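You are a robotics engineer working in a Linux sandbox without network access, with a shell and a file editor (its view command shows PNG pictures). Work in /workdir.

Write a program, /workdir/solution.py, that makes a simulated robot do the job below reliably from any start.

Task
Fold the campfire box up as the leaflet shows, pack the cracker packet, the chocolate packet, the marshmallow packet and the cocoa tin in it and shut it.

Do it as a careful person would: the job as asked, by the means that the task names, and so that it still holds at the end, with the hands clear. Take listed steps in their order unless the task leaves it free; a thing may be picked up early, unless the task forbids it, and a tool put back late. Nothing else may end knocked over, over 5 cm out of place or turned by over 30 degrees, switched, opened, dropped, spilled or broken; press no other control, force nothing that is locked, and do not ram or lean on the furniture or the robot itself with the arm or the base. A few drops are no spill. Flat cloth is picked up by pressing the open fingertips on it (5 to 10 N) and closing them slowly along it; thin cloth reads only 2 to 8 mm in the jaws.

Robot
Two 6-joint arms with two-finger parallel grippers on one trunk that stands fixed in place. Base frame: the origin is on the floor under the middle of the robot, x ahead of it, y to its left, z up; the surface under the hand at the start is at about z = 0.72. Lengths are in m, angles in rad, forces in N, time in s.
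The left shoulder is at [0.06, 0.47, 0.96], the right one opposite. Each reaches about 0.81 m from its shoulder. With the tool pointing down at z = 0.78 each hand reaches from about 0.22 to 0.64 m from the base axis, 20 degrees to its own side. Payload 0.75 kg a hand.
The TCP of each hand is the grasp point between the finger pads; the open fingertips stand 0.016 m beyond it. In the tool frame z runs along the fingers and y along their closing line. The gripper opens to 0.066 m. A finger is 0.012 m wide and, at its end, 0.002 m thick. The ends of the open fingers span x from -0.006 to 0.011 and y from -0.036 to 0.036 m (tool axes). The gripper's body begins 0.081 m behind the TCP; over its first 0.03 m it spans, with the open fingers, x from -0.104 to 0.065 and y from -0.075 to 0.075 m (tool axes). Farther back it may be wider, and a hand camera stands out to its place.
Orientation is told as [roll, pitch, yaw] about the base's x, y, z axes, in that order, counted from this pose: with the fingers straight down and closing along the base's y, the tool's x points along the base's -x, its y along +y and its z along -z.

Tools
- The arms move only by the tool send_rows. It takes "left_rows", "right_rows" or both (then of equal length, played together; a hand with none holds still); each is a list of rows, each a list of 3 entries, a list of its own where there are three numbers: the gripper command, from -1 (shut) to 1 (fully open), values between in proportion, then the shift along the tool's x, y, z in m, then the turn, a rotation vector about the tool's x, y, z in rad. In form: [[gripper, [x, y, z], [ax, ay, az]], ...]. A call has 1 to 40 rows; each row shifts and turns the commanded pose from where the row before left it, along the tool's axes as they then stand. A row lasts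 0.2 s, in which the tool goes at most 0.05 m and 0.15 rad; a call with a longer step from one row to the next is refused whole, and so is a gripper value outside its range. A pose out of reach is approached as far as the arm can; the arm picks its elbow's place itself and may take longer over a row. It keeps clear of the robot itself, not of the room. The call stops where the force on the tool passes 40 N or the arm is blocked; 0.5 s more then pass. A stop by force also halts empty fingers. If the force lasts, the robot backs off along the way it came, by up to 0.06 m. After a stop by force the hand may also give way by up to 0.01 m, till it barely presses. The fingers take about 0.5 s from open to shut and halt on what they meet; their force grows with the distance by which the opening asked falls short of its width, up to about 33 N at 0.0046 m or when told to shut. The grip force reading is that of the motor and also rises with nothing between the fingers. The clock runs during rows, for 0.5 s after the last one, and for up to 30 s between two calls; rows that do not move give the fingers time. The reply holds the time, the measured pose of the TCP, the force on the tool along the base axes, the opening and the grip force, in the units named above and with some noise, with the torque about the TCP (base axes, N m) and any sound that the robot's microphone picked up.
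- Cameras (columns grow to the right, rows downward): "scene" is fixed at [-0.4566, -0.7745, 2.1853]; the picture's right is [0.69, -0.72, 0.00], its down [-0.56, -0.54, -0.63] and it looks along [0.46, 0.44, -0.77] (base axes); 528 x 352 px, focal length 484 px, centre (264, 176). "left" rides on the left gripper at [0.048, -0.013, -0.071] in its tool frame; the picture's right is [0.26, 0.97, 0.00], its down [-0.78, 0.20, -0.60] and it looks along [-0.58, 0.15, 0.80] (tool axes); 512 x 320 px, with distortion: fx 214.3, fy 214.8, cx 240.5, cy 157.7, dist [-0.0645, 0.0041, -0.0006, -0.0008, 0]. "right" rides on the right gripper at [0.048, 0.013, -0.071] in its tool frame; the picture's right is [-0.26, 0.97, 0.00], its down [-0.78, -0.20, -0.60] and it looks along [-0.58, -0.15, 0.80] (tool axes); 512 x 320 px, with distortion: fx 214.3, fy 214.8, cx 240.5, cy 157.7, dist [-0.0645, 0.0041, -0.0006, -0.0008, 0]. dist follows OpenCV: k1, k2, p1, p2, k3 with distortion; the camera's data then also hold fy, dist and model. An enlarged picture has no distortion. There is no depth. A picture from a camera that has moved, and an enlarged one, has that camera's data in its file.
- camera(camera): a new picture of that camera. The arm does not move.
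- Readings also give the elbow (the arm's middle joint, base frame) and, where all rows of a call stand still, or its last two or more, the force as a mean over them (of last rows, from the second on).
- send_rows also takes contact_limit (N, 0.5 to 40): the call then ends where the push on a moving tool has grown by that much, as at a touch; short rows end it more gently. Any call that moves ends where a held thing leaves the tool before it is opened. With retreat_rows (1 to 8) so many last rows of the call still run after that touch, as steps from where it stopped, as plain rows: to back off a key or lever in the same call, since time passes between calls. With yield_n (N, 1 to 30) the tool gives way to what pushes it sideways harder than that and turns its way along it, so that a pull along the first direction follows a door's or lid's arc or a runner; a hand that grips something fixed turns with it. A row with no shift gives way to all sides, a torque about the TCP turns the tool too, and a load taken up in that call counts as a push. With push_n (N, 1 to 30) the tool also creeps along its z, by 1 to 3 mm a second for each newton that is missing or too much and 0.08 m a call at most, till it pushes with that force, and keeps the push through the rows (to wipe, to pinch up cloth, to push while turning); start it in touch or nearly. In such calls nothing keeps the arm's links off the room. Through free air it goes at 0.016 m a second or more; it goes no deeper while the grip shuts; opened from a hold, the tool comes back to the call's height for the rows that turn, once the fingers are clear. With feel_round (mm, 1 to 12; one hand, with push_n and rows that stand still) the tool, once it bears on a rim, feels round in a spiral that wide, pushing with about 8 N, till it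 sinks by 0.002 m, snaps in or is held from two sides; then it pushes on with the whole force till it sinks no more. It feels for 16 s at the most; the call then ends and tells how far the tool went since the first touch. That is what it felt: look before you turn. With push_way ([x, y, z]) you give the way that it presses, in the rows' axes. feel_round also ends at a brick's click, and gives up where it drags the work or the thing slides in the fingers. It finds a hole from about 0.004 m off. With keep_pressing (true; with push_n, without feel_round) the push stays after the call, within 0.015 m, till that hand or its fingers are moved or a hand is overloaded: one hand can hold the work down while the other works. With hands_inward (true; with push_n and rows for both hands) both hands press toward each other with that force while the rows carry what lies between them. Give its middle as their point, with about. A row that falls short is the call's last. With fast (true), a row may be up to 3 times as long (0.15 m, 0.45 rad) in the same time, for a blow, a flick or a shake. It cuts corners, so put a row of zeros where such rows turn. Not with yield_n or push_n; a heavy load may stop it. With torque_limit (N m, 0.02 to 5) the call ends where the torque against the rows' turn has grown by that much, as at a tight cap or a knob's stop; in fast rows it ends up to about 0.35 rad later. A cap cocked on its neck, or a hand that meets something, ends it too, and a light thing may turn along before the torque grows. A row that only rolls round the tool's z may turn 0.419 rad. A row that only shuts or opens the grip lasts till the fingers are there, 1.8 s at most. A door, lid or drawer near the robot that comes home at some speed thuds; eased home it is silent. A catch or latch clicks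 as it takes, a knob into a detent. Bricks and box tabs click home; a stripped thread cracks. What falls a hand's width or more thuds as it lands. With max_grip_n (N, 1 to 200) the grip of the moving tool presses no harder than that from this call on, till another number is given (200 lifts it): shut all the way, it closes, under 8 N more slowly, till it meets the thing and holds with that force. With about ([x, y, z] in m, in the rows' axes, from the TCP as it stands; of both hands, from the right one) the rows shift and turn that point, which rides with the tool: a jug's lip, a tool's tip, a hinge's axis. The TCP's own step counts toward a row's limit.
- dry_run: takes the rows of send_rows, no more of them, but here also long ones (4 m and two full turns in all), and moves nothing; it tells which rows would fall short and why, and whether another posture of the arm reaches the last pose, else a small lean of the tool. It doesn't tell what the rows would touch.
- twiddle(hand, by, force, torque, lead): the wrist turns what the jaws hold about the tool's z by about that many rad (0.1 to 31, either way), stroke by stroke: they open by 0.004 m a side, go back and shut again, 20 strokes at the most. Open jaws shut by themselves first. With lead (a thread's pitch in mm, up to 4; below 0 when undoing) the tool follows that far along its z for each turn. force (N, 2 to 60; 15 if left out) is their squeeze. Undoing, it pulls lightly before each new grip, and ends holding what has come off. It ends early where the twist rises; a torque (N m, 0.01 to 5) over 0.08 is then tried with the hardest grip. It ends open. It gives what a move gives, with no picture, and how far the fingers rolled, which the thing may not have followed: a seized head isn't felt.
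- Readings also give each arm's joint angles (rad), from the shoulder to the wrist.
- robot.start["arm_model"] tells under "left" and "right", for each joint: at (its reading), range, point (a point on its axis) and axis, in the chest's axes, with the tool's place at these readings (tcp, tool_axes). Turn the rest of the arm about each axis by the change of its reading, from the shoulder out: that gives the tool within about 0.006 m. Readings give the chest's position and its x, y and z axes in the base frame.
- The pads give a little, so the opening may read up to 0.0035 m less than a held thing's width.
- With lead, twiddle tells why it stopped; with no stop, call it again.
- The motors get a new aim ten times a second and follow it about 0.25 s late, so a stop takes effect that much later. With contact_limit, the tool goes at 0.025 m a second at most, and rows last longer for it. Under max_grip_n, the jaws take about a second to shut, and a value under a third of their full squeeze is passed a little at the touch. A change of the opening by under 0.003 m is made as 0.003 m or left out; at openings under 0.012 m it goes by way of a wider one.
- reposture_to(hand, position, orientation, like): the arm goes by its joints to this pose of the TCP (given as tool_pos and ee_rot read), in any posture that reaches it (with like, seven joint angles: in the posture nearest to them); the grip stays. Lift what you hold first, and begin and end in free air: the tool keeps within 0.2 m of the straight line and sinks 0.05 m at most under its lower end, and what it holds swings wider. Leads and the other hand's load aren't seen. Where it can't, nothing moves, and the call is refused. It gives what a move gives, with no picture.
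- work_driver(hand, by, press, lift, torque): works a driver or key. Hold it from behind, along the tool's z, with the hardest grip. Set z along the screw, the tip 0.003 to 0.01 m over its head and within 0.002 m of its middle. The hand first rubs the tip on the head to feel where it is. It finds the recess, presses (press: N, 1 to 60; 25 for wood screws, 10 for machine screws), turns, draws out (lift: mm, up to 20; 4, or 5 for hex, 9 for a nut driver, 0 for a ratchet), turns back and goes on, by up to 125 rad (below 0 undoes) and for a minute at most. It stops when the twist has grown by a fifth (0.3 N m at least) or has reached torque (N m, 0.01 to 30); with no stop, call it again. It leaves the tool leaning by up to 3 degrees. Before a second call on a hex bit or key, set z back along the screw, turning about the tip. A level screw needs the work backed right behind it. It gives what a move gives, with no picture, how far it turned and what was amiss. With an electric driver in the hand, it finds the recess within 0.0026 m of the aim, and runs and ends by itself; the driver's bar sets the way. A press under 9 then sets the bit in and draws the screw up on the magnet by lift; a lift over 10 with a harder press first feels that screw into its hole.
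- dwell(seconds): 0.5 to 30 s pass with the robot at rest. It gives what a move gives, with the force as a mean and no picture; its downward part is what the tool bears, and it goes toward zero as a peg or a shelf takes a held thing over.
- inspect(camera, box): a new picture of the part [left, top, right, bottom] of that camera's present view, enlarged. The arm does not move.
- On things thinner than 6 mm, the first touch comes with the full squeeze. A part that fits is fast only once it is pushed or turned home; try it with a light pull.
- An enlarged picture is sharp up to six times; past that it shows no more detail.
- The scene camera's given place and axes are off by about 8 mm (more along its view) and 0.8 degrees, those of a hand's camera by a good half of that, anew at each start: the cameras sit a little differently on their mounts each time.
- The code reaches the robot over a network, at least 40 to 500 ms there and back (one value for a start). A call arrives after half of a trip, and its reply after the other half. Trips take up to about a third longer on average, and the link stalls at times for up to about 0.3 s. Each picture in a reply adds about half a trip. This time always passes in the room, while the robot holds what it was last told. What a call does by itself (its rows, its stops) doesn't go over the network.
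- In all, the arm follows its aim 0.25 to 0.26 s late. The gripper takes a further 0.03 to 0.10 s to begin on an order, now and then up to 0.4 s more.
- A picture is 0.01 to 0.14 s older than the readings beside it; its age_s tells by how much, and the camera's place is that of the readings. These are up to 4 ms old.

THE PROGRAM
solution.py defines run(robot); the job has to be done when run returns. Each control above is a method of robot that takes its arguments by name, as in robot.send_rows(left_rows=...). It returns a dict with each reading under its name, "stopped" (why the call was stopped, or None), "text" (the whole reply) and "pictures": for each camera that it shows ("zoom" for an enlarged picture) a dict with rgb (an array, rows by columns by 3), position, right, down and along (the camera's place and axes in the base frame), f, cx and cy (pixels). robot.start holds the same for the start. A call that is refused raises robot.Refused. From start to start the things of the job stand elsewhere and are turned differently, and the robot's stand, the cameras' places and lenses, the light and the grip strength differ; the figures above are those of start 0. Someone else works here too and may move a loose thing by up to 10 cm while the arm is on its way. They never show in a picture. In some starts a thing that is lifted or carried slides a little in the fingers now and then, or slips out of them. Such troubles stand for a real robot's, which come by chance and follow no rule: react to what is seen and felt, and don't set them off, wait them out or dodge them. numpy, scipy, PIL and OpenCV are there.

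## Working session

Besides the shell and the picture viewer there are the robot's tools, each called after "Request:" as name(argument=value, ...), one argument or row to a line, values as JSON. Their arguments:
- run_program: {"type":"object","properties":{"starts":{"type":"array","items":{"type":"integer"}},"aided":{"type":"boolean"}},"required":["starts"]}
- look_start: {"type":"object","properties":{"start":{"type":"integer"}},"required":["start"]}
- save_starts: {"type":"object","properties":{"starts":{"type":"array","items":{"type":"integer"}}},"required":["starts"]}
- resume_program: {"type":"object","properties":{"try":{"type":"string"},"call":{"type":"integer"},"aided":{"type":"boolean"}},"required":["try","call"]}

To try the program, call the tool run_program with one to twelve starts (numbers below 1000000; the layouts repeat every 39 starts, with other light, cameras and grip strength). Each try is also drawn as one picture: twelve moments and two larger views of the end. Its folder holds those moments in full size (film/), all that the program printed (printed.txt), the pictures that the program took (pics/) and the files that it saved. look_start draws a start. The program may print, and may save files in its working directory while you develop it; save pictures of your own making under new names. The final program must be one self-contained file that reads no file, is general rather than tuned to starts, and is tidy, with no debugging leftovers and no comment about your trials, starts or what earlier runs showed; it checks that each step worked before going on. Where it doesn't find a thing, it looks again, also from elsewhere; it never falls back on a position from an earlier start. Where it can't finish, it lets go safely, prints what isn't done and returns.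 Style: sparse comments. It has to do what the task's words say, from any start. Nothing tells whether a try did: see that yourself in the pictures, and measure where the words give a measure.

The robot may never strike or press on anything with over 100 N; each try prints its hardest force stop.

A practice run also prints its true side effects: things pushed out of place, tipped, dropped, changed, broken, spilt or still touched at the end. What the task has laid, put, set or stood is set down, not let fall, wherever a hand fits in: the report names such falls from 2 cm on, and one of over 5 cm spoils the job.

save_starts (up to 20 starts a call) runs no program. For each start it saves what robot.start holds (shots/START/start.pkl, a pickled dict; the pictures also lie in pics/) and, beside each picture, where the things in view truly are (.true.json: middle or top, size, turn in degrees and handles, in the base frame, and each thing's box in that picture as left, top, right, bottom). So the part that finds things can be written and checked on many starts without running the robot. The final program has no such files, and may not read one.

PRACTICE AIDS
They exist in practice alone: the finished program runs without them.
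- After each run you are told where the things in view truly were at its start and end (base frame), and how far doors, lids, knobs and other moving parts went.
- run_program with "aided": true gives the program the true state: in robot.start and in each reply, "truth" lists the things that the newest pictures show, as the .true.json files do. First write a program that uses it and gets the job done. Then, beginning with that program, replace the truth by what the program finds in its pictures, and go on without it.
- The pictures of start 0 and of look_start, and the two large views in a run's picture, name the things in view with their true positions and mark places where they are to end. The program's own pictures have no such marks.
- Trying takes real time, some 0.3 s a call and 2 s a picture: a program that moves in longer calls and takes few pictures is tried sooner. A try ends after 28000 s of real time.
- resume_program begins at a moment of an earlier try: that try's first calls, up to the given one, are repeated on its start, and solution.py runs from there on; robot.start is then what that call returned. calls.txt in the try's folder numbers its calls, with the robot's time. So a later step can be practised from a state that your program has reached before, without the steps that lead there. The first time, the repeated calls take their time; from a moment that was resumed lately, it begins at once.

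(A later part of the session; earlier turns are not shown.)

```bash
cd /workdir; cat src/j_job.py
```

```text
class Folder(Scout):
    def stance(self, kind, crease, alongs, poses, arms=None, hindrance=lambda stance: 0):
        options = []
        for arm in arms or self.arms.values():
            for along in alongs:
                for lean in (0, 8, -8, 16, -16, 24, -24, 32, -32):
                    for flip in (1, -1):
                        stance = kind(self, arm, crease, along, lean, flip)
                        wrist = abs(arm.solve(*stance.pose(0, 0, 0, 0)[:2])[5])
                        cost = 0.002 * abs(lean) + 0.004 * wrist + 0.0002 * abs(along - alongs[0]) + 0.02 * (arm not in self.out)
                        options.append((cost, arm, poses(stance), stance))
        return roomiest(options, hindrance)

    def lever(self, crease):
        width, alongs, top, _ = FOLDS[kind_of(crease)]
        card = self.obstacles(crease, *children(crease))

        def poses(lever):
            lever.plan(width, self.world.angle(crease), top)
            return lever.outline()

        return self.stance(Lever, crease, alongs, poses, None, lambda lever: crowding(lever.outline(), card))

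    def fold(self, crease, enough, station=None):
        width, _, top, torque = FOLDS[kind_of(crease)]
        world, angles, drift = self.world, [self.world.angle(crease)], 0.003
        self.shift(station, 2)
        for squeeze in (14, 17, 15, 12) * 5:
            lever = self.lever(crease)
            arm = lever.arm
            self.alone(arm)
            self.travel(arm, *lever.pose(lever.heel, 30 if max(angles) < 5 else 62, 0, 66)[:3], clear=0.07)
            if not self.sighted(arm, crease, angles, drift):
                continue
            angle = world.angle(crease)
            angles, drift = [angle], 0.004
            if angle > enough:
                return
            if self.shift(station, 2):
                continue
            try:
                lever.plan(width, angle, top)
                lever.go(lever.pose(lever.heel, 30 if angle < 5 else 55, 0, 66), step=0.02)
                likely, drift = lever.work(torque, squeeze), 0.008
            except Stopped:
                self.withdraw(arm, 66)
                likely, drift = max(angle, 0.6 * (lever.reached - 5)), 0.02
            angles = [likely, *np.arange(max(0, angle - 4), likely + 15, 12)]
            world.expect(crease, likely)
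            for ear in children(crease) * (kind_of(crease) == 'side' and likely > 70):
                world.expect(ear, *((-26, 13) if likely > 85 else (0, 4)))
        raise Failed(f'cannot fold {crease}')

    def shift(self, goal, slack=1):
        """Slides the box to the goal by one of its standing sides; True if it had to."""
        world = self.world
        for attempt in range(7):
            start = world['box']
            way = np.zeros(3) if goal is None else np.r_[goal[:2] - start[:2], wrap(goal[2] - start[2])]
            if (np.abs(way) < np.multiply((0.008, 0.015, 0.04), 1 + 0.2 * attempt if attempt else slack)).all():
                return attempt > 0
            options = []
            for side in (side for side in SIDES if world.angle(side) > 40):
                for part in (1, 0.6, 0.3):
                    with suppress(Failed):
                        poses = lambda s: pinch(s, 33)[:2] + [carried(pinch(s, 33)[-1], start, way * part * t) for t in (0.5, 1)]
                        card = self.obstacles(side, *children(side))
                        options.append((self.stance(Stance, side, FOLDS['side'][1], poses, None, lambda s: crowding(pinch(s, 33)[1:2], card)), part))
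                        break
            if not options:
                return attempt > 0
            s, part = max(options, key=lambda option: option[1] - abs(option[0].lean) / 200)
            self.alone(s.arm)
            self.travel(s.arm, *pinch(s, 33)[0][:3], clear=0.07)
            if not self.sighted(s.arm, drift=0.005):
                continue
            start, way, held = world['box'], way * part + start - world['box'], pinch(s, 33)[-1]
            with suppress(Stopped):
                s.go(*pinch(s, 33), step=0.012, max_grip_n=20)
                s.go(*[carried(raised(held, 0.002), start, way * t) for t in np.linspace(0, 1, 6)], carried(held, start, way), step=0.012)
            p, R = s.arm.pose()
            world.guess('box', start + np.r_[(p - carried(held, start, way)[0])[:2], 0] + way, 0.003)
            self.unpinch(s, 33)
            self.sighted(s.arm, drift=0.008)
        return True

    def unpinch(self, s, *how):
        with suppress(Slipped):
            s.go(pinch(s, *how)[-1])
        s.go(*pinch(s, *how)[::-1], step=0.012, max_grip_n=200)

    def attitude(self, arm, paths, hindrance):
        """The best of the paths that paths(R) lists for tool axes R."""
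        out, options = unit((paths(DOWN_AXES)[0][0][0] - arm.kin.S) * [1, 1, 0]), []
        for lean, swing in [(0, 0)] + [(lean, swing) for lean in (12, 23, 33, 40) for swing in (0, 35, -35, 70, -70)]:
            for spin in range(-135, 136, 45):
                for k, path in enumerate(paths(tilted(rz(rad(swing)) @ out, lean, rz(rad(spin)) @ -out))):
                    options.append((0.001 * lean + 0.0001 * abs(spin) + 0.01 * k, arm, path[::max(1, len(path) // 3)], path))
        return roomiest(options, hindrance)

    def hold(self, arm, spots, work, press=16):
        """Pins the box to the table with shut fingertips, out of the way of the other hand's poses."""
        card = self.obstacles()
        (p, R, _), = self.attitude(arm, lambda R: [[(self.world.point(*spot) + UP * 0.004, R, -1)] for spot in spots],
                                   lambda path: crowding(path, card) + meeting(path[0], work))
        self.travel(arm, p + UP * 0.01, R, -1, 0.085)
        self.go({arm: [(p, R, -1, -UP * press)]}, 0.005)

    def lift_off(self, arm):
        self.go({arm: [(*arm.pose(), None, FREE), (arm.pose()[0] + UP * 0.02,)]}, 0.01)

    def clamp(self, arm, side, alongs, avoid):
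        """Pinches a side upright and presses it on the table."""
        card = self.obstacles(side)
        s = self.stance(Stance, side, alongs, lambda s: pinch(s, 20, 8)[:2] + pinch(s, 20)[-1:], [arm],
                        lambda s: 2 * max(0, 0.09 - clearance(pinch(s, 20)[-1], avoid)) + crowding(pinch(s, 20, 8)[1::4], card))
        self.travel(arm, *pinch(s, 20, 8)[0][:3], 0.075)
        if self.sighted(arm, side, [self.world.angle(side)], 0.005):
            s.go(*pinch(s, 20, 8), s.pose(0, 20, 0, 0, 0, push=(0, -12)), step=0.01, max_grip_n=200)
            return s

    def tuck(self, ear):
        side, end = ear[1], -1 if ear[0] == 'front ear' else 1
        arm, other = (self.lid_arm, self.front_arm)[::end]
        at = lambda a, z=48: self.world.point(side * (91.5 - 36 * cs(a)[1] + 11 * cs(a)[0]),
                                              end * (83.3 + 36 * cs(a)[0] + 11 * cs(a)[1]), z)
        self.alone(other)
        s = self.clamp(other, ('side', side), [-end * y for y in (55, 40, 25)], np.linspace(at(165), at(165, 220), 8))
        if s is None:
            return
        held, card = (*other.pose(), -1), self.obstacles(ear, ('side', side))
        sweep = [at(a) for a in (*np.linspace(self.world.angle(ear) - 30, 170, 15), 170, 140)] + [at(130, 85)]
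        path = self.attitude(arm, lambda R: [[(p + 0.016 * R[:, 2], R, -1) for p in sweep]],
                             lambda path: meeting(held, path[7::3]) + crowding(path[::3], card))
        self.travel(arm, *path[0], 0.075)
        self.go({arm: path[1:-2]}, 0.008)
        self.go({arm: path[-2:]}, 0.01)
        self.world.expect(ear, 90, 8)
        self.park(arm)
        self.unpinch(s, 20, 8)

    def roll_in(self):
        """The toe lifts the front; then the heel rolls the inner wall over the ears while the toe backs the front wall."""
        world, arm = self.world, self.front_arm
        flat = world.angle('front') < 20
        if flat:
            self.fold('top', 7)

        def lift(s):
            spots = [(u, 3.5) for u in (118, 106, 97)] + [profile((84, a)) for a in (9, 20, 34, 48, 62, 76, 88)]
            return [s.pose(u, z, -44, 66, 1) for u, z in (spots if flat else [(75, 25)] + [profile((38, a)) for a in (40, 60, 75, 84)])]

        def roll(s):
            path = [s.pose(*profile((88, a)), -43, 20) for a in (32, 48, 62, 76)]
            for total, tilt, r in ((0, -40, 33), (22, -35, 33), (45, -30, 33), (62, -25, 32), (78, -20, 32), (93, -15, 31),
                                   (107, -10, 30), (120, -5, 30), (135, 0, 31), (150, 0, 34), (163, 0, 36), (173, 0, 37)):
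                top = min(0.7 * total, 88)
                u, z = profile((49.9, 91), (6.8, top), (r, total - top))
                path.append(s.pose(u, z, tilt, max(20 if total < 90 else 12.5, (np.interp(total, (90, 120), (14, 3)) - u) / cs(tilt)[0])))
            return path

        s = self.stance(Stance, 'front', [0], lambda s: (lift(s) + roll(s))[::3], [arm])
        self.park(arm)
        self.hold(self.lid_arm, [(0, 30), (0, 45)], roll(s)[6::2] + lift(s)[-1:])
        self.travel(arm, *lift(s)[0][:3], 0.06)
        world.see(self.look(arm))
        self.trace({arm: lift(s)}, max_grip_n=200)
        if flat:
            s.go(*[s.pose(*profile((84, a)), -44, 66, 1) for a in (70, 50, 35)], s.pose(150, 60, -44, 66, 1),
                 s.pose(110, 55, -43, 26), step=0.015)
        self.trace({arm: roll(s)[0 if flat else 9:]})
        self.seat_tabs(s)
        self.lift_off(self.lid_arm)
        self.park(self.lid_arm)

    def seat_tabs(self, s):
        """Pinches the double wall shut, lifting the tabs if they drag on the base, and draws them down into their slots."""
        arm = s.arm
        for pose in (s.pose(2.5, 18, 0, 28, 1), s.pose(2.5, 9, 0, 28, 1)):
            with suppress(Slipped):
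                s.go(pose)
        with suppress(Slipped):
            self.grip(arm, 0)
        for pull in (0, 4, 8, 12, -6, -12, -18, -22, 0):
            if pull == 0 or (pull > 0) == (arm.opening > 10):
                u, z, _ = s.finger(1)
                with suppress(Slipped):
                    s.go(s.pose(u, z + np.sign(pull + 1), 0, arm.opening, 1, 0, (0, pull)))
        u, z, _ = s.finger(0)
        s.go(s.pose(u, z + 3, 0, 34, 0), s.pose(u, 85, 0, 34, 0))

    def latch(self):
        """Presses the front wall's top down, so that its tabs click into the slots."""
        world, arm = self.world, self.front_arm
        top = lambda z: world.point(0, -81.5, z)
        R = self.attitude(arm, lambda R: [[(top(70), R, -1)]],
                          lambda path: abs(path[0][1][:, 0] @ world.way(1, 0)) + path[0][1][2, 2] + 1)[0][1]
        self.travel(arm, top(68), R, -1, 0.07)
        self.sighted(arm)
        self.trace({arm: [(top(z), R, -1) for z in (64, 60)]})
        for press in (0, 8, 16, 23):
            self.go({arm: [(top(54), R, -1, -UP * press)]}, 0.005)
        self.lift_off(arm)

    def steady(self, avoid):
        """Bears on the front wall's top from outside, clear of the lid's swing."""
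        pose = lambda s, z, push=(0, 0): s.pose(-3.5, z, -41, 0, 0, push=push)
        s = self.stance(Stance, 'front', [0, 25, -25], lambda s: [pose(s, 70), pose(s, 52)], [self.front_arm],
                        lambda s: crowding([pose(s, 52)], avoid))
        self.travel(s.arm, *pose(s, 68)[:3], 0.075)
        self.sighted(s.arm)
        self.trace({s.arm: [pose(s, 63), pose(s, 58)]})
        s.go(pose(s, 52), pose(s, 52, (-3, -16)))
        return s

    def raise_lid(self):
        """Lifts the lid by its flap, so that it stays off the table."""
        flap = self.world.angle('flap')
        grasp = lambda s, back, r, opening: s.pose(*profile((212.9, back), (r, flap), proud=0), back + flap - 90, opening, 0)
        poses = lambda s: [grasp(s, 0, 62, 34), grasp(s, 0, 27, 34), grasp(s, 25, 27, 0), grasp(s, 58, 27, 0)]
        s = self.stance(Stance, 'back', [0, 30, -30], poses, [self.lid_arm])
        self.travel(s.arm, *poses(s)[0][:3], 0.06)
        self.sighted(s.arm)
        s.go(*poses(s)[:2], step=0.01)
        self.grip(s.arm, 0, 12)
        with suppress(Slipped):
            s.go(*[grasp(s, back, 27, 0) for back in (10, 20, 30, 40, 50, 58, 45, 30)], step=0.015)
        s.go(grasp(s, 24, 30, 50), grasp(s, 24, 70, 50), step=0.015, max_grip_n=200)

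    def lay_lid(self, holder):
        """The heel lays the lid over, till the toe backs the wall behind it."""
        over = lambda s, lid: s.pose(*profile((50, 90.5), (58, lid)), -44, 66)

        def sweep(s):
            path = [s.pose(*(profile((213, back), proud=0) - np.multiply(cs(69), 35)).clip(10), -44, 0) for back in (8, 16, 25, 35, 45, 57, 69)]
            path += [s.pose(*profile((50, back), (r, 6)), -44, opening) for back, r, opening in ((73, 105, 25), (79, 80, 50), (86, 58, 66))]
            return path + [over(s, lid) for lid in (15, 25, 35, 43, 50, 56)]

        s = self.stance(Stance, 'back', [0], lambda s: sweep(s)[::2] + [over(s, 80)], [self.lid_arm])
        self.travel(s.arm, *s.pose(255, 40, -44, 0)[:3], 0.15)
        self.trace({s.arm: sweep(s)})
        holder.go(holder.pose(-3.5, 53, -41, 0, 0), holder.pose(0, 61, -41, 0, 0), holder.pose(70, 85, -41, 40, 0), step=0.015)
        self.trace({s.arm: [s.pose(-45.5, z, -44, 66) for z in (80, 75, 73, 73)]})
        return s

    def tuck_flap(self, s):
        """One fingertip bends the flap in and draws it down behind the front wall, while the other hand backs the box."""
        world, arm = self.world, self.front_arm
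        heel = lambda lid, push=0: s.pose(-45.5, 53 + 45.5 * np.tan(rad(90 - lid)), -44, 66, push=(-push, 0))

        def tip(t, lid, flap, push=0, off=0):
            return t.pose(*profile((50, 90), (162.9, lid), (28, flap), proud=2.5 + off), 25, 0, 0,
                          push=np.multiply(cs(180 + lid + flap), push))

        for crease, angle in (('back', 89), ('lid', 66)):
            world.expect(crease, angle, 3)
        world.choose(self.look(arm), 'box', [lambda: world.blur('box', [0.005, 0.005, 0.02])], 0.6)
        self.trace({s.arm: [heel(66)] * 2})
        rest = world.angle('flap')
        t = self.stance(Stance, 'back', [0, 20, -20], lambda t: [tip(t, 66, rest, 0, 25), tip(t, 80, 98), tip(t, 75, 0)], [arm])
        t.go(t.pose(-245, 135, 25, 0, 0), tip(t, 66, rest, 0, 22), step=0.02)
        steps = [(66 + 3.5 * f, rest + (106 - rest) * f, 4.5 * f) for f in (0, 0.3, 0.6, 0.85, 1, 1)]
        steps += [(lid, 177 - lid, 4.5) for lid in (72, 75, 77.5, 80)] + [(80, 97, 0)]
        self.trace({arm: [tip(t, *step) for step in steps], s.arm: [heel(lid - 1, push) for lid, _, push in steps]})
        t.go(tip(t, 79, 97, 0, 12), t.pose(-178, 105, 25, 0, 0), t.pose(-148, 100, 25, 0, 0), step=0.012)
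        self.trace({arm: [t.pose(-148, z, 25, 0, 0) for z in (75, 60, 54, 52, 52)]})
        self.withdraw(s.arm, 0, 0.04)
        self.take(self.robot.dwell(seconds=10))
        self.lift_off(arm)


def pinch(s, z, out=14):
    """Poses that come down astride a standing wall, even one that leans out, and shut on it upright."""
    return [s.pose(out * t, height, 0, (30 + 2 * out) * t, 0) for t, height in ((1, 75), (1, z), (0.7, z), (0.4, z), (0.1, z), (0, z))]


def raised(pose, by):
    return (pose[0] + UP * by, *pose[1:])


def profile(*legs, proud=1.5):
    """Where a run of (length, fold) panels ends on the card's outer face, as u and z from its first crease."""
    end, angle = np.array([0, 1.5]), 0
    for length, fold in legs:
        angle += fold
        end = end + np.multiply(cs(angle), length)
    return end + np.multiply(cs(angle - 90), proud)


def crowding(poses, points):
    least = min(clearance(pose, points) for pose in poses)
    return 30 * max(0, 0.009 - least) + (least < 0.001)


def meeting(pose, others):
    least = min(gap(pose, other) for other in others)
    return 5 * max(0, 0.03 - least) + 60 * max(0, 0.008 - least)


def carried(pose, place, way):
    """The pose, moved along with a thing at this place that goes this way (x, y, yaw)."""
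    centre, turn = np.r_[place[:2], 0], rz(way[2])
    return (centre + turn @ (pose[0] - centre) + np.r_[way[:2], 0], turn @ pose[1], *pose[2:])


def kind_of(crease):
    return crease[0] if isinstance(crease, tuple) else crease


def children(crease):
    return [name for name, panel in PANELS.items() if panel[1] == crease]


SIDES = ('side', -1), ('side', 1)
FOLDS = {'top': (54.4, (0,), 26, 0), 'side': (50.2, (0, 30, -30, 55, -55), 139, 0.47),
         'wing': (42, (235, 260, 210), 150, 0), 'flap': (42, (0, 30, -30), 108, 0)}
```

```bash
cd /workdir; cat src/k_pack.py src/m_job.py; cat dev/H.py; cat solution.py
```

```text
SLOTS = {'cracker packet': (-25, 35, 0), 'cocoa tin': (55, 40, 0), 'chocolate packet': (30, -19, 11), 'marshmallow packet': (-48, -31, 0)}
SQUEEZE = 5


def placed(hold, place, height=0.0):
    return raised(carried(hold, np.zeros(3), place), height)


def holds(item, opening, offset=None):
    """Costs and tool poses on an item at the origin; given an offset along it, only those that keep it square."""
    free, x = offset is None, np.array([1.0, 0, 0])
    offsets = (0, 0.25 * item.length, -0.25 * item.length)[:3 if item.length > 0.08 else 1] if free else (offset,)
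    for yaw, lean, roll, skew, along in product(
            range(0, 360, 30 if item.round else 180), range(-40, 41, 10) if free else (0, 7, -7, 14, -14, 21, -21),
            (0, 7, -7, 14, -14, 20, -20) if free and not item.round else (0,), (0, 15, -15) if free and not item.round else (0,), offsets):
        R = rz(rad(yaw + skew)) @ rv(x * rad(roll)) @ tilted(x, lean, -x)
        depth = min(0.011 + abs(cs(roll)[1]) * 0.02, item.height - 0.004 - abs(cs(roll)[1]) * opening / 2000 - abs(cs(lean)[1]) * 0.006)
        if depth > abs(cs(roll)[1]) * item.width / 2 + 0.003 and abs(roll) / 20 + abs(skew) / 30 < 1.25:
            tip = np.array([along, 0, TABLE + item.height - depth]) + R[:, 2] * [1, 1, 0] * 0.004
            yield 0.001 * abs(lean) + 0.005 * abs(roll) + 0.003 * abs(skew) + 2 * abs(along) * free, rad(yaw), (tip, R, jaws(opening))


class Packer(Folder):
    def plan_move(self, name, goals, lift, offset):
        """The arm, the hold and the goal that suit each other best."""
        item, start, options = ITEMS[name], self.world[name], []
        floor = self.world.level[name]
        opening = min(66, 1000 * item.width + (8 if self.in_box(name) else 20))
        avoid = self.obstacles(name)
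        for cost, yaw, hold in holds(item, opening, offset):
            pick = placed(hold, start, floor)
            for arm in self.arms.values():
                if np.linalg.norm(pick[0] - HAND * pick[1][:, 2] - arm.kin.S) > 0.6:
                    continue
                for rank, goal in enumerate(goals):
                    turn = wrap(2 * (goal[2] - start[2] - yaw)) / 2
                    for turn in (turn, turn - np.pi * np.sign(turn)):
                        end = np.r_[goal[:2], start[2] + turn]
                        options.append((cost + 0.005 * abs(turn) + 0.003 * rank, arm, carry(hold, start, end, lift), (arm, hold, end)))

        def hindrance(choice):
            path = list(carry(choice[1], start, choice[2], lift))
            return crowding(path if offset is None else path[:2] * (not self.in_box(name)) + path[2:3], avoid)

        return roomiest(options, hindrance, 0.5)

    def in_box(self, name):
        return self.world.angle('front') > 45 and np.abs(self.off_slot(name, (0, 0))[:2]).max() < 0.085

    def off_slot(self, name, slot):
        box, place = self.world['box'], self.world[name]
        turn = wrap(2 * (place[2] - box[2])) / 2 * (not ITEMS[name].round)
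        return np.r_[(np.r_[place[:2], TABLE] - self.world.point(*slot[:2])) @ rz(box[2])[:, :2], turn]

    def refit(self, view, name, drift):
        spread = np.multiply((1, 1, 12 * (not ITEMS[name].round)), drift)
        return self.world.choose(view, name, [lambda: self.world.blur(name, spread)], 0.6)

    def pick(self, name, goals, lift, offset):
        world, width = self.world, 1000 * ITEMS[name].width
        for _ in range(5):
            arm, hold, _ = self.plan_move(name, goals, lift, offset)
            over = lambda by: raised(placed(hold, world[name], world.level[name]), by)
            self.alone(arm)
            self.travel(arm, *over(0.065), clear=lift + 0.005)
            if not world.find(self.look(arm), name):
                self.locate(name)
                continue
            chosen, hold, goal = self.plan_move(name, goals, lift, offset)
            here, there = arm.pose(), over(0.065)
            if chosen is not arm or np.linalg.norm(there[0] - here[0]) > 0.02:
                continue
            if np.linalg.norm(rotvec(here[1].T @ there[1])) > 0.3:
                self.travel(arm, *there, clear=lift + 0.005)
            self.go({arm: [over(0.055), over(0.03)]}, 0.012, max_grip_n=200)
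            if not self.refit(self.look(arm), name, 0.003):
                continue
            with suppress(Stopped):
                self.trace({arm: [over(by) for by in (0.025, 0.017, 0.009, 0)]})
                self.grip(arm, 0, SQUEEZE)
                if width - 5 < arm.opening < min(width + 9, 64):
                    return arm, (*hold[:2], -1), goal
            self.release(arm, hold)
        raise Failed(f'cannot take the {name}')

    def release(self, arm, hold):
        with suppress(Slipped):
            self.grip(arm, arm.opening + 5.5)
        p, R = arm.pose()
        self.trace({arm: [(p + UP * by, R, None) for by in (0.01, 0.025, 0.06)]})

    def move(self, name, goals, slot=None):
        """Carries an item low to one of the goals, or to its slot in the box, and sets it down."""
        world = self.world
        lift = 0.068 if world.angle(SIDES[0]) > 45 else 0.04
        arm, hold, goal = self.pick(name, goals, lift, slot and slot[2] / 1000)
        start, floor = world[name], world.level[name]
        try:
            self.go({arm: [placed(hold, start, lift)]}, 0.012)
            self.go({arm: [placed(hold, place, lift) for place in np.linspace(start, goal, 7)]}, 0.03)
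            if slot:
                aimed = self.aim(arm, name, hold, goal, lift, slot)
                if aimed:
                    (hold, goal), floor = aimed, CARD
                else:
                    self.go({arm: [placed(hold, place, lift) for place in np.linspace(goal, start, 7)]}, 0.03)
                    goal = start
            else:
                floor = 0
            lead = FREE
            for height in (lift - 0.005, 0.05, 0.036, 0.02, 0.008, 0) if slot else (0.01, 0):
                p, R, _ = placed(hold, goal, floor + height)
                self.go({arm: [(p + lead, R)]}, 0.008)
                lead = np.clip(lead + 0.7 * (p - arm.pose()[0]), -0.005, 0.005)
            world.guess(name, goal, [0.002, 0.002, 0.03 * (not ITEMS[name].round)])
            world.level[name] = floor
        except Stopped:
            world.guess(name, np.r_[arm.pose()[0][:2], goal[2]], 0.02)
        self.release(arm, hold)
        if not world.find(self.look(arm), name):
            self.locate(name)

    def aim(self, arm, name, hold, goal, lift, slot):
        """Over the box: the hold as the item now lies in the fingers and its goal, unless the box is gone."""
        world, view = self.world, self.look(arm)
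        box = world['box']
        if not world.choose(view, 'box', [lambda: world.blur('box', [0.003, 0.003, 0.012])], 0.8):
            return None
        world.guess(name, goal, [0.002, 0.002, 0])
        world.level[name] = lift
        if self.refit(view, name, 0.003):
            p, R = arm.pose()
            place = world[name]
            hold = (*carried((p - UP * lift, R), place, -place), -1)
        return hold, np.r_[world.point(*slot[:2])[:2], goal[2] + world['box'][2] - box[2]]

    def clear_away(self, name, keep_off):
        """Moves an item to a free part of the table that the arms reach well, unless it lies in such a part."""
        world, item = self.world, ITEMS[name]
        others = cKDTree(self.obstacles(name)[:, :2])
        outline = lambda place: item.solid.points[::3, :2] @ rz(place[2])[:2, :2].T + place[:2]
        room = lambda place: min((tree.query(outline(place))[0] - margin).min() for tree, margin in keep_off)
        start, options = world[name], []
        if room(start) >= 0:
            return
        for x, y, yaw in product(np.arange(0.3, 0.57, 0.02), np.arange(0.4, 0.54, 0.015) * np.sign(start[1]), (0, 0.7, -0.7)):
            place = np.array([x, y, yaw])
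            points = outline(place)
            if ((points > world.table[0] + 0.025) & (points < world.table[1] - 0.025)).all():
                spare = min(room(place), others.query(points)[0].min() - 0.04, 0)
                options.append((np.hypot(x - 0.42, abs(y) - 0.45) + 0.02 * abs(yaw) - 20 * spare, place))
        options.sort(key=lambda option: option[0])
        self.move(name, [next(place for _, place in options if place[2] == yaw) for yaw in (0, 0.7, -0.7)])

    def pack(self, name):
        world, slot = self.world, SLOTS[name]
        for attempt in range(5):
            off = np.abs(self.off_slot(name, slot))
            if (off < np.multiply((0.003, 0.003, 0.05), 1 + 0.3 * attempt)).all():
                return
            goal = np.r_[world.point(*slot[:2])[:2], world['box'][2]]
            try:
                self.plan_move(name, [goal], 0.068, slot[2] / 1000)
            except Failed:
                self.clear_away(name, [(cKDTree([world[name][:2]]), 0.07)])
            self.move(name, [goal], slot)
        raise Failed(f'cannot pack the {name}')


def carry(hold, start, goal, lift):
    for t, height in ((0, 0), (0, lift), (0.33, lift), (0.67, lift), (1, lift), (1, 0)):
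        yield placed(hold, start + t * (goal - start), height)
class Job(Packer):
    def station(self, y):
        return np.array([0.395, y * self.lidward, 0 if self.lidward > 0 else np.pi])

    def make_room(self):
        world = self.world
        start, sides, middle = world['box'], self.station(-0.115), self.station(-0.01)
        start[2] = sides[2] + wrap(start[2] - sides[2])
        blank = lambda places: cKDTree(np.vstack([edge_points(pose_panels(place, ()))[::3, :2] for place in places]))
        keep_off = [(blank(np.linspace(start, sides, 12)), 0.02), (blank(np.linspace(sides, middle, 6)), 0.05)]
        for _ in range(3):
            for name in ITEMS:
                self.clear_away(name, keep_off)

    def raise_sides(self):
        sides = sorted(SIDES, key=lambda side: self.world.way(side[1], 0)[0])

        def awkwardness(side):
            try:
                return abs(self.lever(side).lean) + 10 * sides.index(side)
            except Failed:
                return np.inf

        self.fold(min(sides, key=awkwardness), 50)
        for side in sides:
            self.fold(side, 83, self.station(-0.115))

    def tuck_ears(self):
        for end, kind in ((-1, 'front ear'), (1, 'back ear')):
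            ears = [(kind, -1), (kind, 1)]
            for _ in range(4):
                for ear in ears:
                    if self.world.angle(ear) < 45:
                        self.shift(self.station(-0.01), 2)
                        self.tuck(ear)
                view = self.overlook(end)
                for ear in ears:
                    if not self.vacant(view, ear, **{kind: 5}):
                        self.world.expect(ear, 0, 15)
                if all(self.world.angle(ear) > 45 for ear in ears):
                    break
            else:
                raise Failed(f'a {kind} stands out')

    def lock_front(self):
        world, before = self.world, self.clicks
        rest = lambda *angles: [world.expect(crease, *angle) for crease, angle in zip(('front', 'top', 'inner'), angles)]
        for _ in range(5):
            if world.angle('front') < 80:
                self.shift(self.station(-0.01), 2)
                before = self.clicks
                self.roll_in()
                rest((90, 1), (82, 3), (98, 3))
            if not self.vacant(self.overlook(-1), 'front', front=50):
                rest((52, 6), (40, 10), (55, 15))
                continue
            self.latch()
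            if self.clicks > before:
                return rest((90, 0), (90, 0), (89, 0))
        raise Failed('the tabs do not click home')

    def crease_lid(self):
        self.fold('flap', 48, self.station(-0.01))
        for side in (-1, 1):
            self.fold(('wing', side), 88, self.station(-0.01))

    def fill(self):
        self.shift(self.station(-0.01))
        for name in SLOTS:
            self.pack(name)

    def shut(self):
        moving = [name for name in PANELS if name not in ('lid', 'flap')]
        for attempt in range(1):
            swing = np.vstack([self.obstacles(*moving, back=90, lid=angle) for angle in range(30, 61, 5)])
            self.park(self.lid_arm)
            holder = self.steady(swing)
            if not attempt:
                self.raise_lid()
            self.tuck_flap(self.lay_lid(holder))
            for arm in self.arms.values():
                self.park(arm)
"""dev harness: loads src, logs every move and every view to out.txt"""
import sys,os,pickle,inspect,time,re
HIDE=None
sys.path.insert(0,'/workdir/dev')
import S
from S import *
from vis import overlay
J=None
def truth(): return {t['name'].replace('campfire ',''):t for t in J.reply.get('truth',[])}
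def angles():
    return ' '.join(sorted(f"{''.join(w[0] for w in t['name'].split()[2:])}={t['now']:.0f}" for t in J.reply.get('truth',[]) if abs(t.get('now',0))>0.5 and not (HIDE and re.search(HIDE,t['name']))))
def boxtxt():
    b=truth().get('box')
    if not b: return ''
    w=J.world['box']; e=rz(-w[2])[:2,:2]@(np.array(b['centre'][:2])-w[:2])*1000
    return 'b[%.0f %.0f %.0f%s]'%(*e,np.degrees(wrap(rad(b['yaw'])-w[2])),' t%.0f'%b['tilt'] if b['tilt'] else '')
def caller():
    fr=[f for f in inspect.stack(0)[2:] if f.function not in('go','_go','<listcomp>','<lambda>')]
    st=next((f.frame.f_locals[k] for f in fr for k in ('self','s') if isinstance(f.frame.f_locals.get(k),Stance)),None)
    return fr[0].function+(':'+fr[1].function if fr[0].function in('travel','see','measure') else ''),st
N=[0]; TR={}
def notes(): return [l[:110] for l in J.reply['text'].split('\n') if not l.startswith(('left_','right_','left joints','right joints','chest','clock','stops so'))]
def short(c): return c if isinstance(c,str) else ('l' if c[1]<0 else 'r')+''.join(w[0] for w in c[0].split())
def install(job):
    global J
    J=job; sys.stdout=open('out.txt','w',buffering=1); os.makedirs('ov',exist_ok=True)
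    go0,see0,match0=Rig.go,World.choose,World.match
    def _go(self,moves,*a,**k):
        err=None
        try: go0(self,moves,*a,**k)
        except Failed as e: err=e
        name,st=caller(); o='#%d %.0f %s'%(N[0],self.reply['clock'],name); B=rz(self.world['box'][2])
        f=lambda v,d=0:' '.join('%.*f'%(d,x) for x in v)
        for arm in moves:
            if st and st.arm is arm:
                _,out,ax=st.frame(); T=(arm.torque-np.cross(TIP*arm.pose()[1][:,2],arm.force))@ax
                o+=' %s A[%s] B[%s] o%.1f S%.0f F[%.0f %.0f %.0f] T%.2f'%(arm.name[0],f(st.finger(),1),f(st.finger(1)[:2],1),arm.opening,self.reply[arm.name+'_finger_force'],arm.force@out,arm.force@ax,arm.force[2],T)
            else:
                p=arm.pose()[0]; o+=' %s[%s] e[%s] F[%s] o%.0f'%(arm.name[0],f((p-self.world.point(0,0))@B*1000),f((p-arm.pose(arm.aim)[0])@B*1000,1),f(arm.force@B),arm.opening)
        note=[l[:110] for l in self.reply['text'].split('\n') if not l.startswith(('left_','right_','left joints','right joints','chest','clock','stops so'))]
        print(o,angles(),boxtxt(),'ERR %s'%err if err else '',note or '')
        if err: raise err
    def _match(self,view,thing):
        r=match0(self,view,thing); k=r[2]*r[3]**2
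        if k>=getattr(view,'bestk',-1): view.bestk=k; view.best=(r[2],r[3]); cv2.imwrite('ov/%03d_%s.png'%(view.no,thing.split()[0]),overlay(view)[...,::-1])
        return r
    def report(view,ok,extra=''):
        w=J.world; print('  VIEW %d %s %s n%d %.2f'%(view.no,view.hand or 'scene','ok' if ok else 'BAD',*getattr(view,'best',(0,0))),extra,'|',angles(),boxtxt())
    def _see(self,view,thing='box',*a,**k):
        view.bestk=-1; ok=see0(self,view,thing,*a,**k); t=truth().get(thing)
        if not ok and not os.path.exists('ov/%03d.pkl'%view.no):
            import copy; v=copy.copy(view); v.rgb=v.rgb.round().astype('u1'); pickle.dump((v,self,thing,TR),open('ov/%03d.pkl'%view.no,'wb'))
        report(view,ok,' '.join('%s=%.0f'%(short(c),self.angle(c)) for c in CREASES if abs(self.angle(c))>1.5) if thing=='box' else thing+(' err[%.0f %.0f %.0f]'%(*(self[thing][:2]-t['centre'][:2])*1000,np.degrees(wrap(2*(self[thing][2]-rad(t['yaw'])))/2)) if t else '')); return ok
    grip0=Rig.grip
    def _grip(self,arm,*a,**k):
        err=None
        try: grip0(self,arm,*a,**k)
        except Failed as e: err=e
        name,st=caller()
        print('#%d grip'%N[0],('A[%.1f %.1f] B[%.1f %.1f] '%(*st.finger()[:2],*st.finger(1)[:2]) if st else '')+'o%.1f S%.0f Fz%.0f'%(arm.opening,self.reply[arm.name+'_finger_force'],arm.force[2]),angles(),boxtxt(),'ERR %s'%err if err else '',notes() or '')
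        if err: raise err
    Rig.grip=_grip
    init0=View.__init__
    def _init(self,*a,**k): init0(self,*a,**k); self.no=N[0]
    Rig.go,World.choose,World.match,View.__init__=_go,_see,_match,_init
class Counted:
    def __init__(s,robot): s.r=robot; s.start=robot.start; s.Refused=robot.Refused
    def __getattr__(s,n):
        f=getattr(s.r,n)
        def g(**k):
            N[0]+=1; r=f(**k); TR.update({t['name']:t for t in r.get('truth',[])}); return r
        return g
def checkpoint(name):
    d={k:v for k,v in J.__dict__.items() if k not in('robot','reply')}
    pickle.dump((N[0],d),open('ck_%s.pkl'%name,'wb')); print('CHECKPOINT',name,N[0])
def start(robot,ck=None):
    job=Job.__new__(Job)
    if ck:
        N[0],d=pickle.load(open('/workdir/runs/'+ck,'rb')); job.__dict__.update(d); job.robot=Counted(robot); job.reply=robot.start; job.__dict__.setdefault('out',set())
    else: job.__init__(Counted(robot))
    install(job); return job
def guard(f):
    import traceback
    try: f()
    except Exception: traceback.print_exc(file=sys.stdout)
import sys,os; sys.path.insert(0,'/workdir/dev')
import H
from H import *
STEPS=('survey','make_room','raise_sides','tuck_ears','lock_front','crease_lid','fill','shut')
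def run(robot):
    if robot.start['clock']>1:
        j=start(robot,'074_start13/ck_tuck_ears.pkl'); guard(lambda:job(j,STEPS[4:]))
    else:
        j=start(robot); guard(lambda:job(j,STEPS[:4]))
def job(j,steps):
    for step in steps:
        getattr(j,step)(); checkpoint(step); print('NOTE real',time.strftime('%H:%M:%S'))
```

```bash
cd /workdir; ls runs | tail -8; ls runs/075_start13; grep -n "CHECKPOINT" runs/075_start13/out.txt; sed -n '/CHECKPOINT crease_lid/,$p' runs/075_start13/out.txt | sed -E 's/ (lbe|rbe|ls|rs|lfe|rfe|lw|rw|fw|fwt|iw|f|lf|ff)=[-0-9]+//g' | cut -c1-190 | head -130
```

```text
073_start33
073_start4
073_start8
074_start13
074_start2
074_start3
074_start9
075_start13
calls.txt
ck_crease_lid.pkl
ck_lock_front.pkl
film
film.png
out.txt
ov
pics
printed.txt
solution.py
98:CHECKPOINT lock_front 519
314:CHECKPOINT crease_lid 737
CHECKPOINT crease_lid 737
NOTE real 15:34:06
#738 1594 travel:park l[-87 597 211] e[0.0 0.7 1.2] F[5 2 1] o66 llw=89 b[-3 -2 -0]  
#739 1597 travel:pick r[233 -317 82] e[0.7 1.7 -0.2] F[-11 -2 3] o66 llw=89 wt=90 b[-3 -2 -0]  
  VIEW 740 right ok n68 0.99 cracker packet err[3 3 1] | llw=89 wt=90 b[-3 -2 -0]
#741 1600 pick r[241 -309 45] e[-1.1 0.8 -1.9] F[-1 0 2] o66 llw=89 wt=90 b[-3 -2 -0]  
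  VIEW 742 right ok n67 1.00 cracker packet err[3 5 1] | llw=89 wt=90 b[-3 -2 -0]
#743 1601 trace r[243 -309 41] e[0.4 0.1 -0.8] F[-7 -1 2] o66 llw=89 wt=90 b[-3 -2 -0]  
#744 1602 trace r[242 -309 35] e[0.7 0.0 0.1] F[2 -1 2] o66 llw=89 wt=90 b[-3 -2 -0]  
#745 1603 trace r[241 -309 25] e[-0.1 0.0 -1.1] F[2 -1 3] o66 llw=89 wt=90 b[-3 -2 -0]  
#746 1604 trace r[243 -308 17] e[0.7 0.8 -0.5] F[-12 -1 3] o66 llw=89 wt=90 b[-3 -2 -0]  
#747 grip o52.5 S5 Fz2 llw=89 wt=90 b[-3 -2 -0]  
#748 1607 move r[243 -309 84] e[0.9 0.2 -1.3] F[2 0 -6] o52 llw=89 wt=90 b[-3 -2 -0]  
#749 1612 move r[-26 37 82] e[-1.8 1.6 -2.5] F[-7 -10 0] o52 wt=90 b[-3 -2 -0]  
  VIEW 750 right ok n41 1.00 front=90 top=90 inner=89 flap=51 | wt=90 b[-3 -1 -0]
  VIEW 750 right ok n30 0.73 cracker packet err[-3 4 0] | wt=90 b[-7 0 0]
#751 1613 move r[-13 32 79] e[1.3 0.1 -1.4] F[-7 -11 -0] o52 wt=90 b[-7 0 0]  
#752 1614 move r[-14 31 66] e[1.2 -1.0 -2.4] F[1 1 2] o52 wt=90 b[-7 0 0]  
#753 1616 move r[-14 30 52] e[0.7 -2.3 -3.5] F[-1 -1 2] o52 wt=90 b[-7 0 0]  
#754 1617 move r[-13 33 38] e[1.8 -0.8 -2.1] F[-5 -8 1] o52 wt=90 b[-7 0 0]  
#755 1618 move r[-14 32 26] e[0.9 -1.2 -2.3] F[0 1 2] o52 wt=90 b[-7 0 0]  
#756 1619 move r[-14 33 22] e[0.9 -0.6 1.8] F[-7 -11 7] o53 wt=90 b[-6 1 0]  
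#757 grip o58.6 S0 Fz0 wt=90 b[-6 2 0]  
#758 1622 trace r[-13 35 34] e[1.3 3.0 2.3] F[7 12 -4] o59 wt=90 b[-6 2 0]  
#759 1623 trace r[-15 30 43] e[-0.1 0.2 -1.6] F[8 12 -4] o59 wt=90 b[-6 2 0]  
#760 1624 trace r[-14 33 81] e[0.5 1.0 -1.3] F[0 1 -5] o59 wt=90 b[-6 2 0]  
  VIEW 761 right ok n55 0.95 cracker packet err[4 1 1] | wt=90 b[-6 2 0]
#762 1630 travel:park r[111 -516 211] e[1.1 -1.1 0.6] F[9 -2 -0] o59 llw=89 b[-6 2 0]  
#763 1635 travel:pick l[-19 30 86] e[-1.6 -3.4 0.7] F[-7 10 0] o62 wt=90 b[-6 2 0]  
  VIEW 764 left ok n57 0.88 cracker packet err[3 1 1] | wt=90 b[-6 2 0]
#765 1637 pick l[-21 31 50] e[-2.3 -1.7 -0.3] F[1 -1 3] o62 wt=90 b[-6 2 0]  
  VIEW 766 left ok n56 0.82 cracker packet err[3 1 1] | wt=90 b[-6 2 0]
#767 1638 trace l[-21 32 44] e[-2.7 -1.5 -0.9] F[-0 -1 2] o62 wt=90 b[-6 2 0]  
#768 1639 trace l[-17 34 37] e[-1.1 -0.4 -0.3] F[1 -1 2] o62 wt=90 b[-6 2 0]  
#769 1640 trace l[-17 34 29] e[-0.6 0.3 -0.5] F[-0 1 3] o62 wt=90 b[-6 2 0]  
#770 1641 trace l[-18 35 19] e[-0.6 1.6 -1.4] F[-4 7 3] o62 wt=90 b[-6 2 0]  
#771 grip o53.1 S4 Fz3 wt=90 b[-6 2 0]  
#772 1645 move l[-17 32 83] e[1.1 -1.2 -1.6] F[1 -2 -5] o53 wt=90 b[-6 2 0]  
#773 1647 move l[-26 35 82] e[-0.5 0.1 -3.3] F[7 -11 -3] o53 wt=90 b[-6 2 0]  
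  VIEW 774 left ok n51 1.00 front=90 top=90 inner=89 flap=50 | wt=90 b[-4 -0 0]
  VIEW 774 left ok n40 0.87 cracker packet err[2 1 0] | wt=90 b[-5 0 0]
#775 1648 move l[-22 31 81] e[-0.6 -2.6 1.2] F[-5 6 2] o53 wt=90 b[-5 0 0]  
#776 1649 move l[-22 35 65] e[-1.1 -1.0 -1.3] F[-0 -0 2] o53 wt=90 b[-5 0 0]  
#777 1650 move l[-22 34 53] e[-1.0 -0.9 -0.9] F[2 -1 2] o53 wt=90 b[-5 0 0]  
#778 1651 move l[-22 35 36] e[-0.9 -0.5 -1.8] F[1 -0 2] o53 wt=90 b[-5 0 0]  
#779 1652 move l[-22 36 25] e[-1.5 0.9 -1.6] F[-3 3 2] o53 wt=90 b[-5 0 0]  
#780 1654 move l[-20 33 19] e[0.3 -0.9 0.8] F[-6 8 4] o53 wt=90 b[-5 0 0]  
#781 grip o58.9 S0 Fz0 wt=90 b[-5 0 0]  
#782 1656 trace l[-20 32 29] e[0.4 -1.1 -0.7] F[0 -2 -5] o59 wt=90 b[-5 0 0]  
#783 1657 trace l[-20 32 44] e[0.1 -1.1 -1.3] F[8 -11 -5] o59 wt=90 b[-5 0 0]  
#784 1659 trace l[-20 32 81] e[0.4 -2.1 0.3] F[2 -4 -5] o59 wt=90 b[-5 0 0]  
  VIEW 785 left ok n53 0.83 cracker packet err[5 1 0] | wt=90 b[-5 -0 0]
#786 1665 travel:pick l[-34 461 82] e[0.6 -0.6 -0.1] F[5 -2 -3] o65 llw=89 rlw=95 b[-5 -0 0]  
  VIEW 787 left ok n37 0.69 cocoa tin err[5 1 46] | llw=89 rlw=95 b[-5 0 0]
#788 1667 pick l[-33 463 47] e[-0.3 0.5 0.4] F[1 -0 4] o65 llw=89 rlw=95 b[-5 0 0]  
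  VIEW 789 left ok n34 0.63 cocoa tin err[5 1 46] | llw=89 rlw=95 b[-5 0 0]
#790 1668 trace l[-33 462 42] e[-0.1 -0.0 0.5] F[1 -1 3] o65 llw=89 rlw=95 b[-5 0 0]  
#791 1669 trace l[-33 462 34] e[-0.1 -0.2 0.5] F[1 -0 4] o65 llw=89 rlw=95 b[-5 0 0]  
#792 1670 trace l[-34 462 26] e[-0.5 -0.2 0.1] F[0 -1 4] o65 llw=89 rlw=95 b[-5 0 0]  
#793 1671 trace l[-35 463 16] e[-2.1 0.2 -0.7] F[-3 0 3] o65 llw=89 rlw=95 b[-5 0 0]  
#794 grip o44.4 S4 Fz3 llw=89 rlw=95 b[-5 0 0]  
#795 1676 move l[-33 462 85] e[0.3 -0.8 0.3] F[1 0 -6] o44 llw=89 rlw=95 b[-5 0 0]  
#796 1680 move l[55 39 85] e[-1.4 -1.5 0.4] F[-7 10 0] o44 wt=90 b[-5 0 0]  
  VIEW 797 left ok n46 0.98 front=90 top=90 inner=89 flap=50 | wt=90 b[-5 0 -0]
  VIEW 797 left ok n39 0.95 cocoa tin err[7 3 46] | wt=90 b[-5 0 -0]
#798 1681 move l[53 40 81] e[-0.2 0.8 -2.6] F[9 -12 -3] o44 wt=90 b[-5 0 -0]  
#799 1682 move l[52 39 72] e[-0.9 0.4 -0.3] F[1 -1 3] o44 wt=90 b[-5 0 -0]  
#800 1684 move l[52 39 56] e[-1.4 -0.1 -1.1] F[-0 -0 2] o44 wt=90 b[-5 0 -0]  
#801 1685 move l[54 39 42] e[0.3 -0.1 0.8] F[1 -1 3] o44 wt=90 b[-5 0 -0]  
#802 1686 move l[54 40 28] e[1.3 0.7 0.1] F[1 -1 3] o44 wt=90 b[-5 0 -0]  
#803 1686 move l[54 39 23] e[2.1 0.9 2.5] F[-3 4 7] o44 wt=90 b[-5 0 -0]  
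#804 grip o50.2 S0 Fz0 wt=90 b[-5 0 -0]  
#805 1690 trace l[54 40 31] e[-0.2 0.9 -1.4] F[9 -12 -4] o50 wt=90 b[-5 0 -0]  
#806 1691 trace l[55 37 48] e[1.1 -1.3 -0.3] F[2 -2 -5] o50 wt=90 b[-5 0 -0]  
#807 1692 trace l[54 39 83] e[0.8 -1.0 -0.8] F[1 -2 -5] o50 wt=90 b[-5 0 -0]  
#809 1698 travel:park l[-91 597 211] e[-0.9 -0.3 0.7] F[6 1 2] o50 llw=89 b[-5 0 -0]  
  VIEW 810 scene ok n32 0.94 cocoa tin err[9 10 -83] | llw=89 b[-4 1 -0]
#811 1704 travel:pick l[52 44 86] e[-1.8 -4.2 1.4] F[-8 10 0] o53 wt=90 b[-4 1 -0]  
#813 1710 travel:park l[-90 597 210] e[0.3 -0.3 -0.3] F[6 1 1] o53 llw=89 b[-4 1 -0]  
  VIEW 814 scene ok n32 0.94 cocoa tin err[8 10 -83] | llw=89 b[-4 1 -0]
#815 1716 travel:pick l[51 46 87] e[-2.9 -3.1 2.3] F[-6 8 1] o53 wt=90 b[-4 1 -0]  
#817 1722 travel:park l[-90 597 210] e[-0.6 -0.3 -0.0] F[5 2 1] o53 llw=89 b[-4 1 -0]  
  VIEW 818 scene ok n27 0.82 cocoa tin err[5 9 -83] | llw=89 b[-4 1 -0]
#819 1728 travel:pick l[48 44 87] e[-2.5 -3.1 1.9] F[-7 10 0] o53 wt=90 b[-4 1 -0]  
#821 1734 travel:park l[-90 598 210] e[-0.4 0.1 -0.4] F[5 1 1] o53 llw=89 b[-4 1 -0]  
  VIEW 822 scene ok n27 0.84 cocoa tin err[2 6 -83] | llw=89 b[-4 1 -0]
#823 1739 travel:pick l[44 43 86] e[-3.2 -2.4 1.5] F[-6 10 1] o53 wt=90 b[-4 1 -0]  
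  VIEW 824 left BAD n15 0.54 cocoa tin err[2 6 -83] | wt=90 b[-4 1 -0]
#825 1745 travel:park l[-90 598 210] e[-1.0 0.4 -0.4] F[6 1 1] o53 llw=89 b[-4 1 -0]  
  VIEW 826 scene ok n23 0.72 cocoa tin err[1 2 -83] | llw=89 b[-4 1 -0]
#827 1751 travel:pick l[45 38 85] e[-1.6 -3.6 0.5] F[-7 10 1] o53 wt=90 b[-4 1 -0]  
  VIEW 828 left BAD n15 0.54 cocoa tin err[1 2 -83] | wt=90 b[-4 1 -0]
#829 1757 travel:park l[-89 598 210] e[-0.3 -0.1 -0.3] F[5 2 1] o53 llw=89 b[-4 1 -0]  
  VIEW 830 scene ok n27 0.84 cocoa tin err[1 6 -83] | llw=89 b[-3 1 0]
Traceback (most recent call last):
  File "/workdir/dev/H.py", line 84, in guard
    try: f()
         ~^^
  File "solution.py", line 7, in <lambda>
    j=start(robot,'074_start13/ck_tuck_ears.pkl'); guard(lambda:job(j,STEPS[4:]))
                                                                ~~~^^^^^^^^^^^^^
  File "solution.py", line 12, in job
    getattr(j,step)(); checkpoint(step); print('NOTE real',time.strftime('%H:%M:%S'))
    ~~~~~~~~~~~~~~~^^
  File "/workdir/src/m_job.py", line 70, in fill
    self.pack(name)
    ~~~~~~~~~^^^^^^
  File "/workdir/src/k_pack.py", line 166, in pack
    self.move(name, [goal], slot)
    ~~~~~~~~~^^^^^^^^^^^^^^^^^^^^
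  File "/workdir/src/k_pack.py", line 96, in move
    arm, hold, goal = self.pick(name, goals, lift, slot and slot[2] / 1000)
                      ~~~~~~~~~^^^^^^^^^^^^^^^^^^^^^^^^^^^^^^^^^^^^^^^^^^^^
  File "/workdir/src/k_pack.py", line 84, in pick
    raise Failed(f'cannot take the {name}')
S.Failed: cannot take the cocoa tin
```

```bash
cd /workdir; cat dev/packopt.py | head -60; cat dev/mock.py; cat /tmp/t5.py; cat dev/off.py; cat dev/S.py
```

```text
import numpy as np, itertools, sys
from scipy.optimize import minimize
SZ={'cr':(105,54,28),'ch':(90,40,18),'ma':(58,52,28),'ti':(45,45,28)}
N=list(SZ)
def rgap(c1,h1,r1,c2,h2,r2):
    d=np.abs(c1-c2)-h1-h2
    return (np.hypot(*np.maximum(d,0)) if (d>0).any() else d.max())-r1-r2
def cons(v,axis,order,mirror,wing=81.5):
    # axis[n]: closing direction 0=x,1=y ; long side is across it
    m=v[-1]; C={n:v[2*i:2*i+2] for i,n in enumerate(N)}; off={'cr':v[8],'ch':v[9],'ma':0,'ti':0}; out=[]
    H={}
    for n in N:
        L,W,_=SZ[n]; H[n]=(np.zeros(2),22.5) if n=='ti' else (np.array([W,L] if axis[n]==0 else [L,W])/2,0)
    for k,n in enumerate(order):
        c=C[n]; h,r=H[n]; e=h+r; a=axis[n]
        out+=[wing-c[0]-e[0]-m,wing+c[0]-e[0]-m,c[1]-e[1]+75-m,81.8-c[1]-e[1]-m+1]
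        tipz=3+SZ[n][2]-(11 if n!="ch" else 10); th=lambda z:2+0.41*(z-tipz)
        g=c.copy(); g[1-a]+=off[n]
        t=SZ[n][1]/2+2.5+th(53)
        out+=[90-abs(g[0])-t-m+1] if a==0 else [g[1]-t+78.4-m+1,81.8-g[1]-t-m+3]
        for o in order[:k]:
            out.append(rgap(c,h,r,C[o],*H[o])-m)
            hh=np.zeros(2); hh[a]=SZ[n][1]/2+2.5+th(3+SZ[o][2]); hh[1-a]=10
            out.append(rgap(g,hh,0,C[o],*H[o])-m+1.5)
        s=-1 if mirror else 1; wpos=np.array([395,-10*s])+s*g; sh=np.array([60,-470 if n in('cr','ch') else 470])
        out.append(600-np.linalg.norm(wpos-sh))
    out+=[12-v[8],12+v[8],12-v[9],12+v[9]]
    return np.array(out)
rng=np.random.default_rng(0)
mirror=int(sys.argv[1]); res=[]
if len(sys.argv)>2: SZ['ma']=(52,58,28)
orders=[('cr','ch','ma','ti'),('ch','cr','ma','ti'),('cr','ch','ti','ma'),('ch','cr','ti','ma'),('ma','ti','cr','ch'),('ti','ma','ch','cr'),('ma','ti','ch','cr'),('ti','ma','cr','ch'),('cr','ma','ti','ch'),('ch','ti','ma','cr'),('ch','ma','cr','ti'),('cr','ma','ch','ti'),('cr','ti','ch','ma')]
for ax in [(1,1,1,1),(1,1,1,0),(1,1,0,1),(1,1,0,0),(0,0,0,0),(0,1,0,0),(0,0,0,1),(0,1,1,0),(0,1,0,1)]:
    axis=dict(zip(N,ax)); best=None
    for t in range(65):
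        order=orders[t%len(orders)]
        v=np.r_[rng.uniform(-50,50,8),0,0,0]
        r=minimize(lambda v:-v[-1],v,constraints={'type':'ineq','fun':cons,'args':(axis,order,mirror)},method='SLSQP',options={'maxiter':30})
        if cons(r.x,axis,order,mirror).min()>-0.05 and (best is None or r.x[-1]>best[0]): best=(r.x[-1],order,r.x.round(0).tolist())
    if best: res.append((round(best[0],1),axis,*best[1:]))
for r in sorted(res,key=lambda r:-r[0])[:6]: print(mirror,r)
"""offline planning checks with the true layouts"""
import sys,time,pickle; sys.path.insert(0,'/workdir/dev')
from S import *
from lay import things
class Fake:
    def __init__(s,n): s.start=pickle.load(open(f'/workdir/shots/{n}/start.pkl','rb'))
def mock(n):
    j=Job(Fake(n)); w=j.world; T=things(n); pl=lambda t:np.r_[t['centre'][:2],rad(t['yaw'])]
    w.guess('box',pl(T['campfire box']),0.001); w.find(j.scene,'leaflet'); w.table=np.array([[0.26,-0.56],[0.9,0.535]])
    for k in ITEMS: w.guess(k,pl(T[k]),0.001); w.level[k]=0
    j.lidward=1 if w.way(0,1)[1]>0 else -1; j.lid_arm,j.front_arm=[j.arms[h] for h in HANDS[::j.lidward]]
    return j
import sys; sys.path.insert(0,'/workdir/dev')
from mock import *
for n in eval(sys.argv[1]):
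    j=mock(n); w=j.world; o='%2d '%n; t0=time.time()
    def move(name,goals,slot=None):
        global o
        try:
            arm,hold,goal=j.plan_move(name,goals,0.068 if slot else 0.04,slot and slot[2]/1000); z=hold[1][:,2]
            if not slot or z[2]>-0.98: o+='%s%s(%.0f,%.0f) '%('P' if slot else '',name[:3],*np.degrees(np.arcsin(z[:2])))
            w.guess(name,goal,0.001)
        except Failed:
            o+='FAIL%s:%s '%('P' if slot else '',name[:3]); w.guess(name,goals[0],0.001)
    j.move=move; j.make_room(); o+='| '
    for side in SIDES:
        try: l=j.lever(side); o+='%s%d@%.2f '%(l.arm.name[0],l.lean,l.frame()[0][0])
        except Failed: o+='- '
    o+='| '; w.guess('box',j.station(-0.01),0.001)
    for c in CREASES:
        if kind_of(c) not in('back','lid'): w.expect(c,55 if c=='flap' else 90)
    for name in SLOTS: j.pack(name)
    print(o,'%.0fs'%(time.time()-t0),flush=True)
import sys,pickle; sys.path.insert(0,'/workdir/dev')
from S import *
import S
def load(ck):
    job=Job.__new__(Job); n,d=pickle.load(open('/workdir/runs/'+ck,'rb')); job.__dict__.update(d); return job
"""dev loader: executes src/*.py in one namespace"""
import glob as _g
for _f in sorted(_g.glob('/workdir/src/[a-y]_*.py')): exec(compile(open(_f).read(),_f,'exec'),globals())
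```

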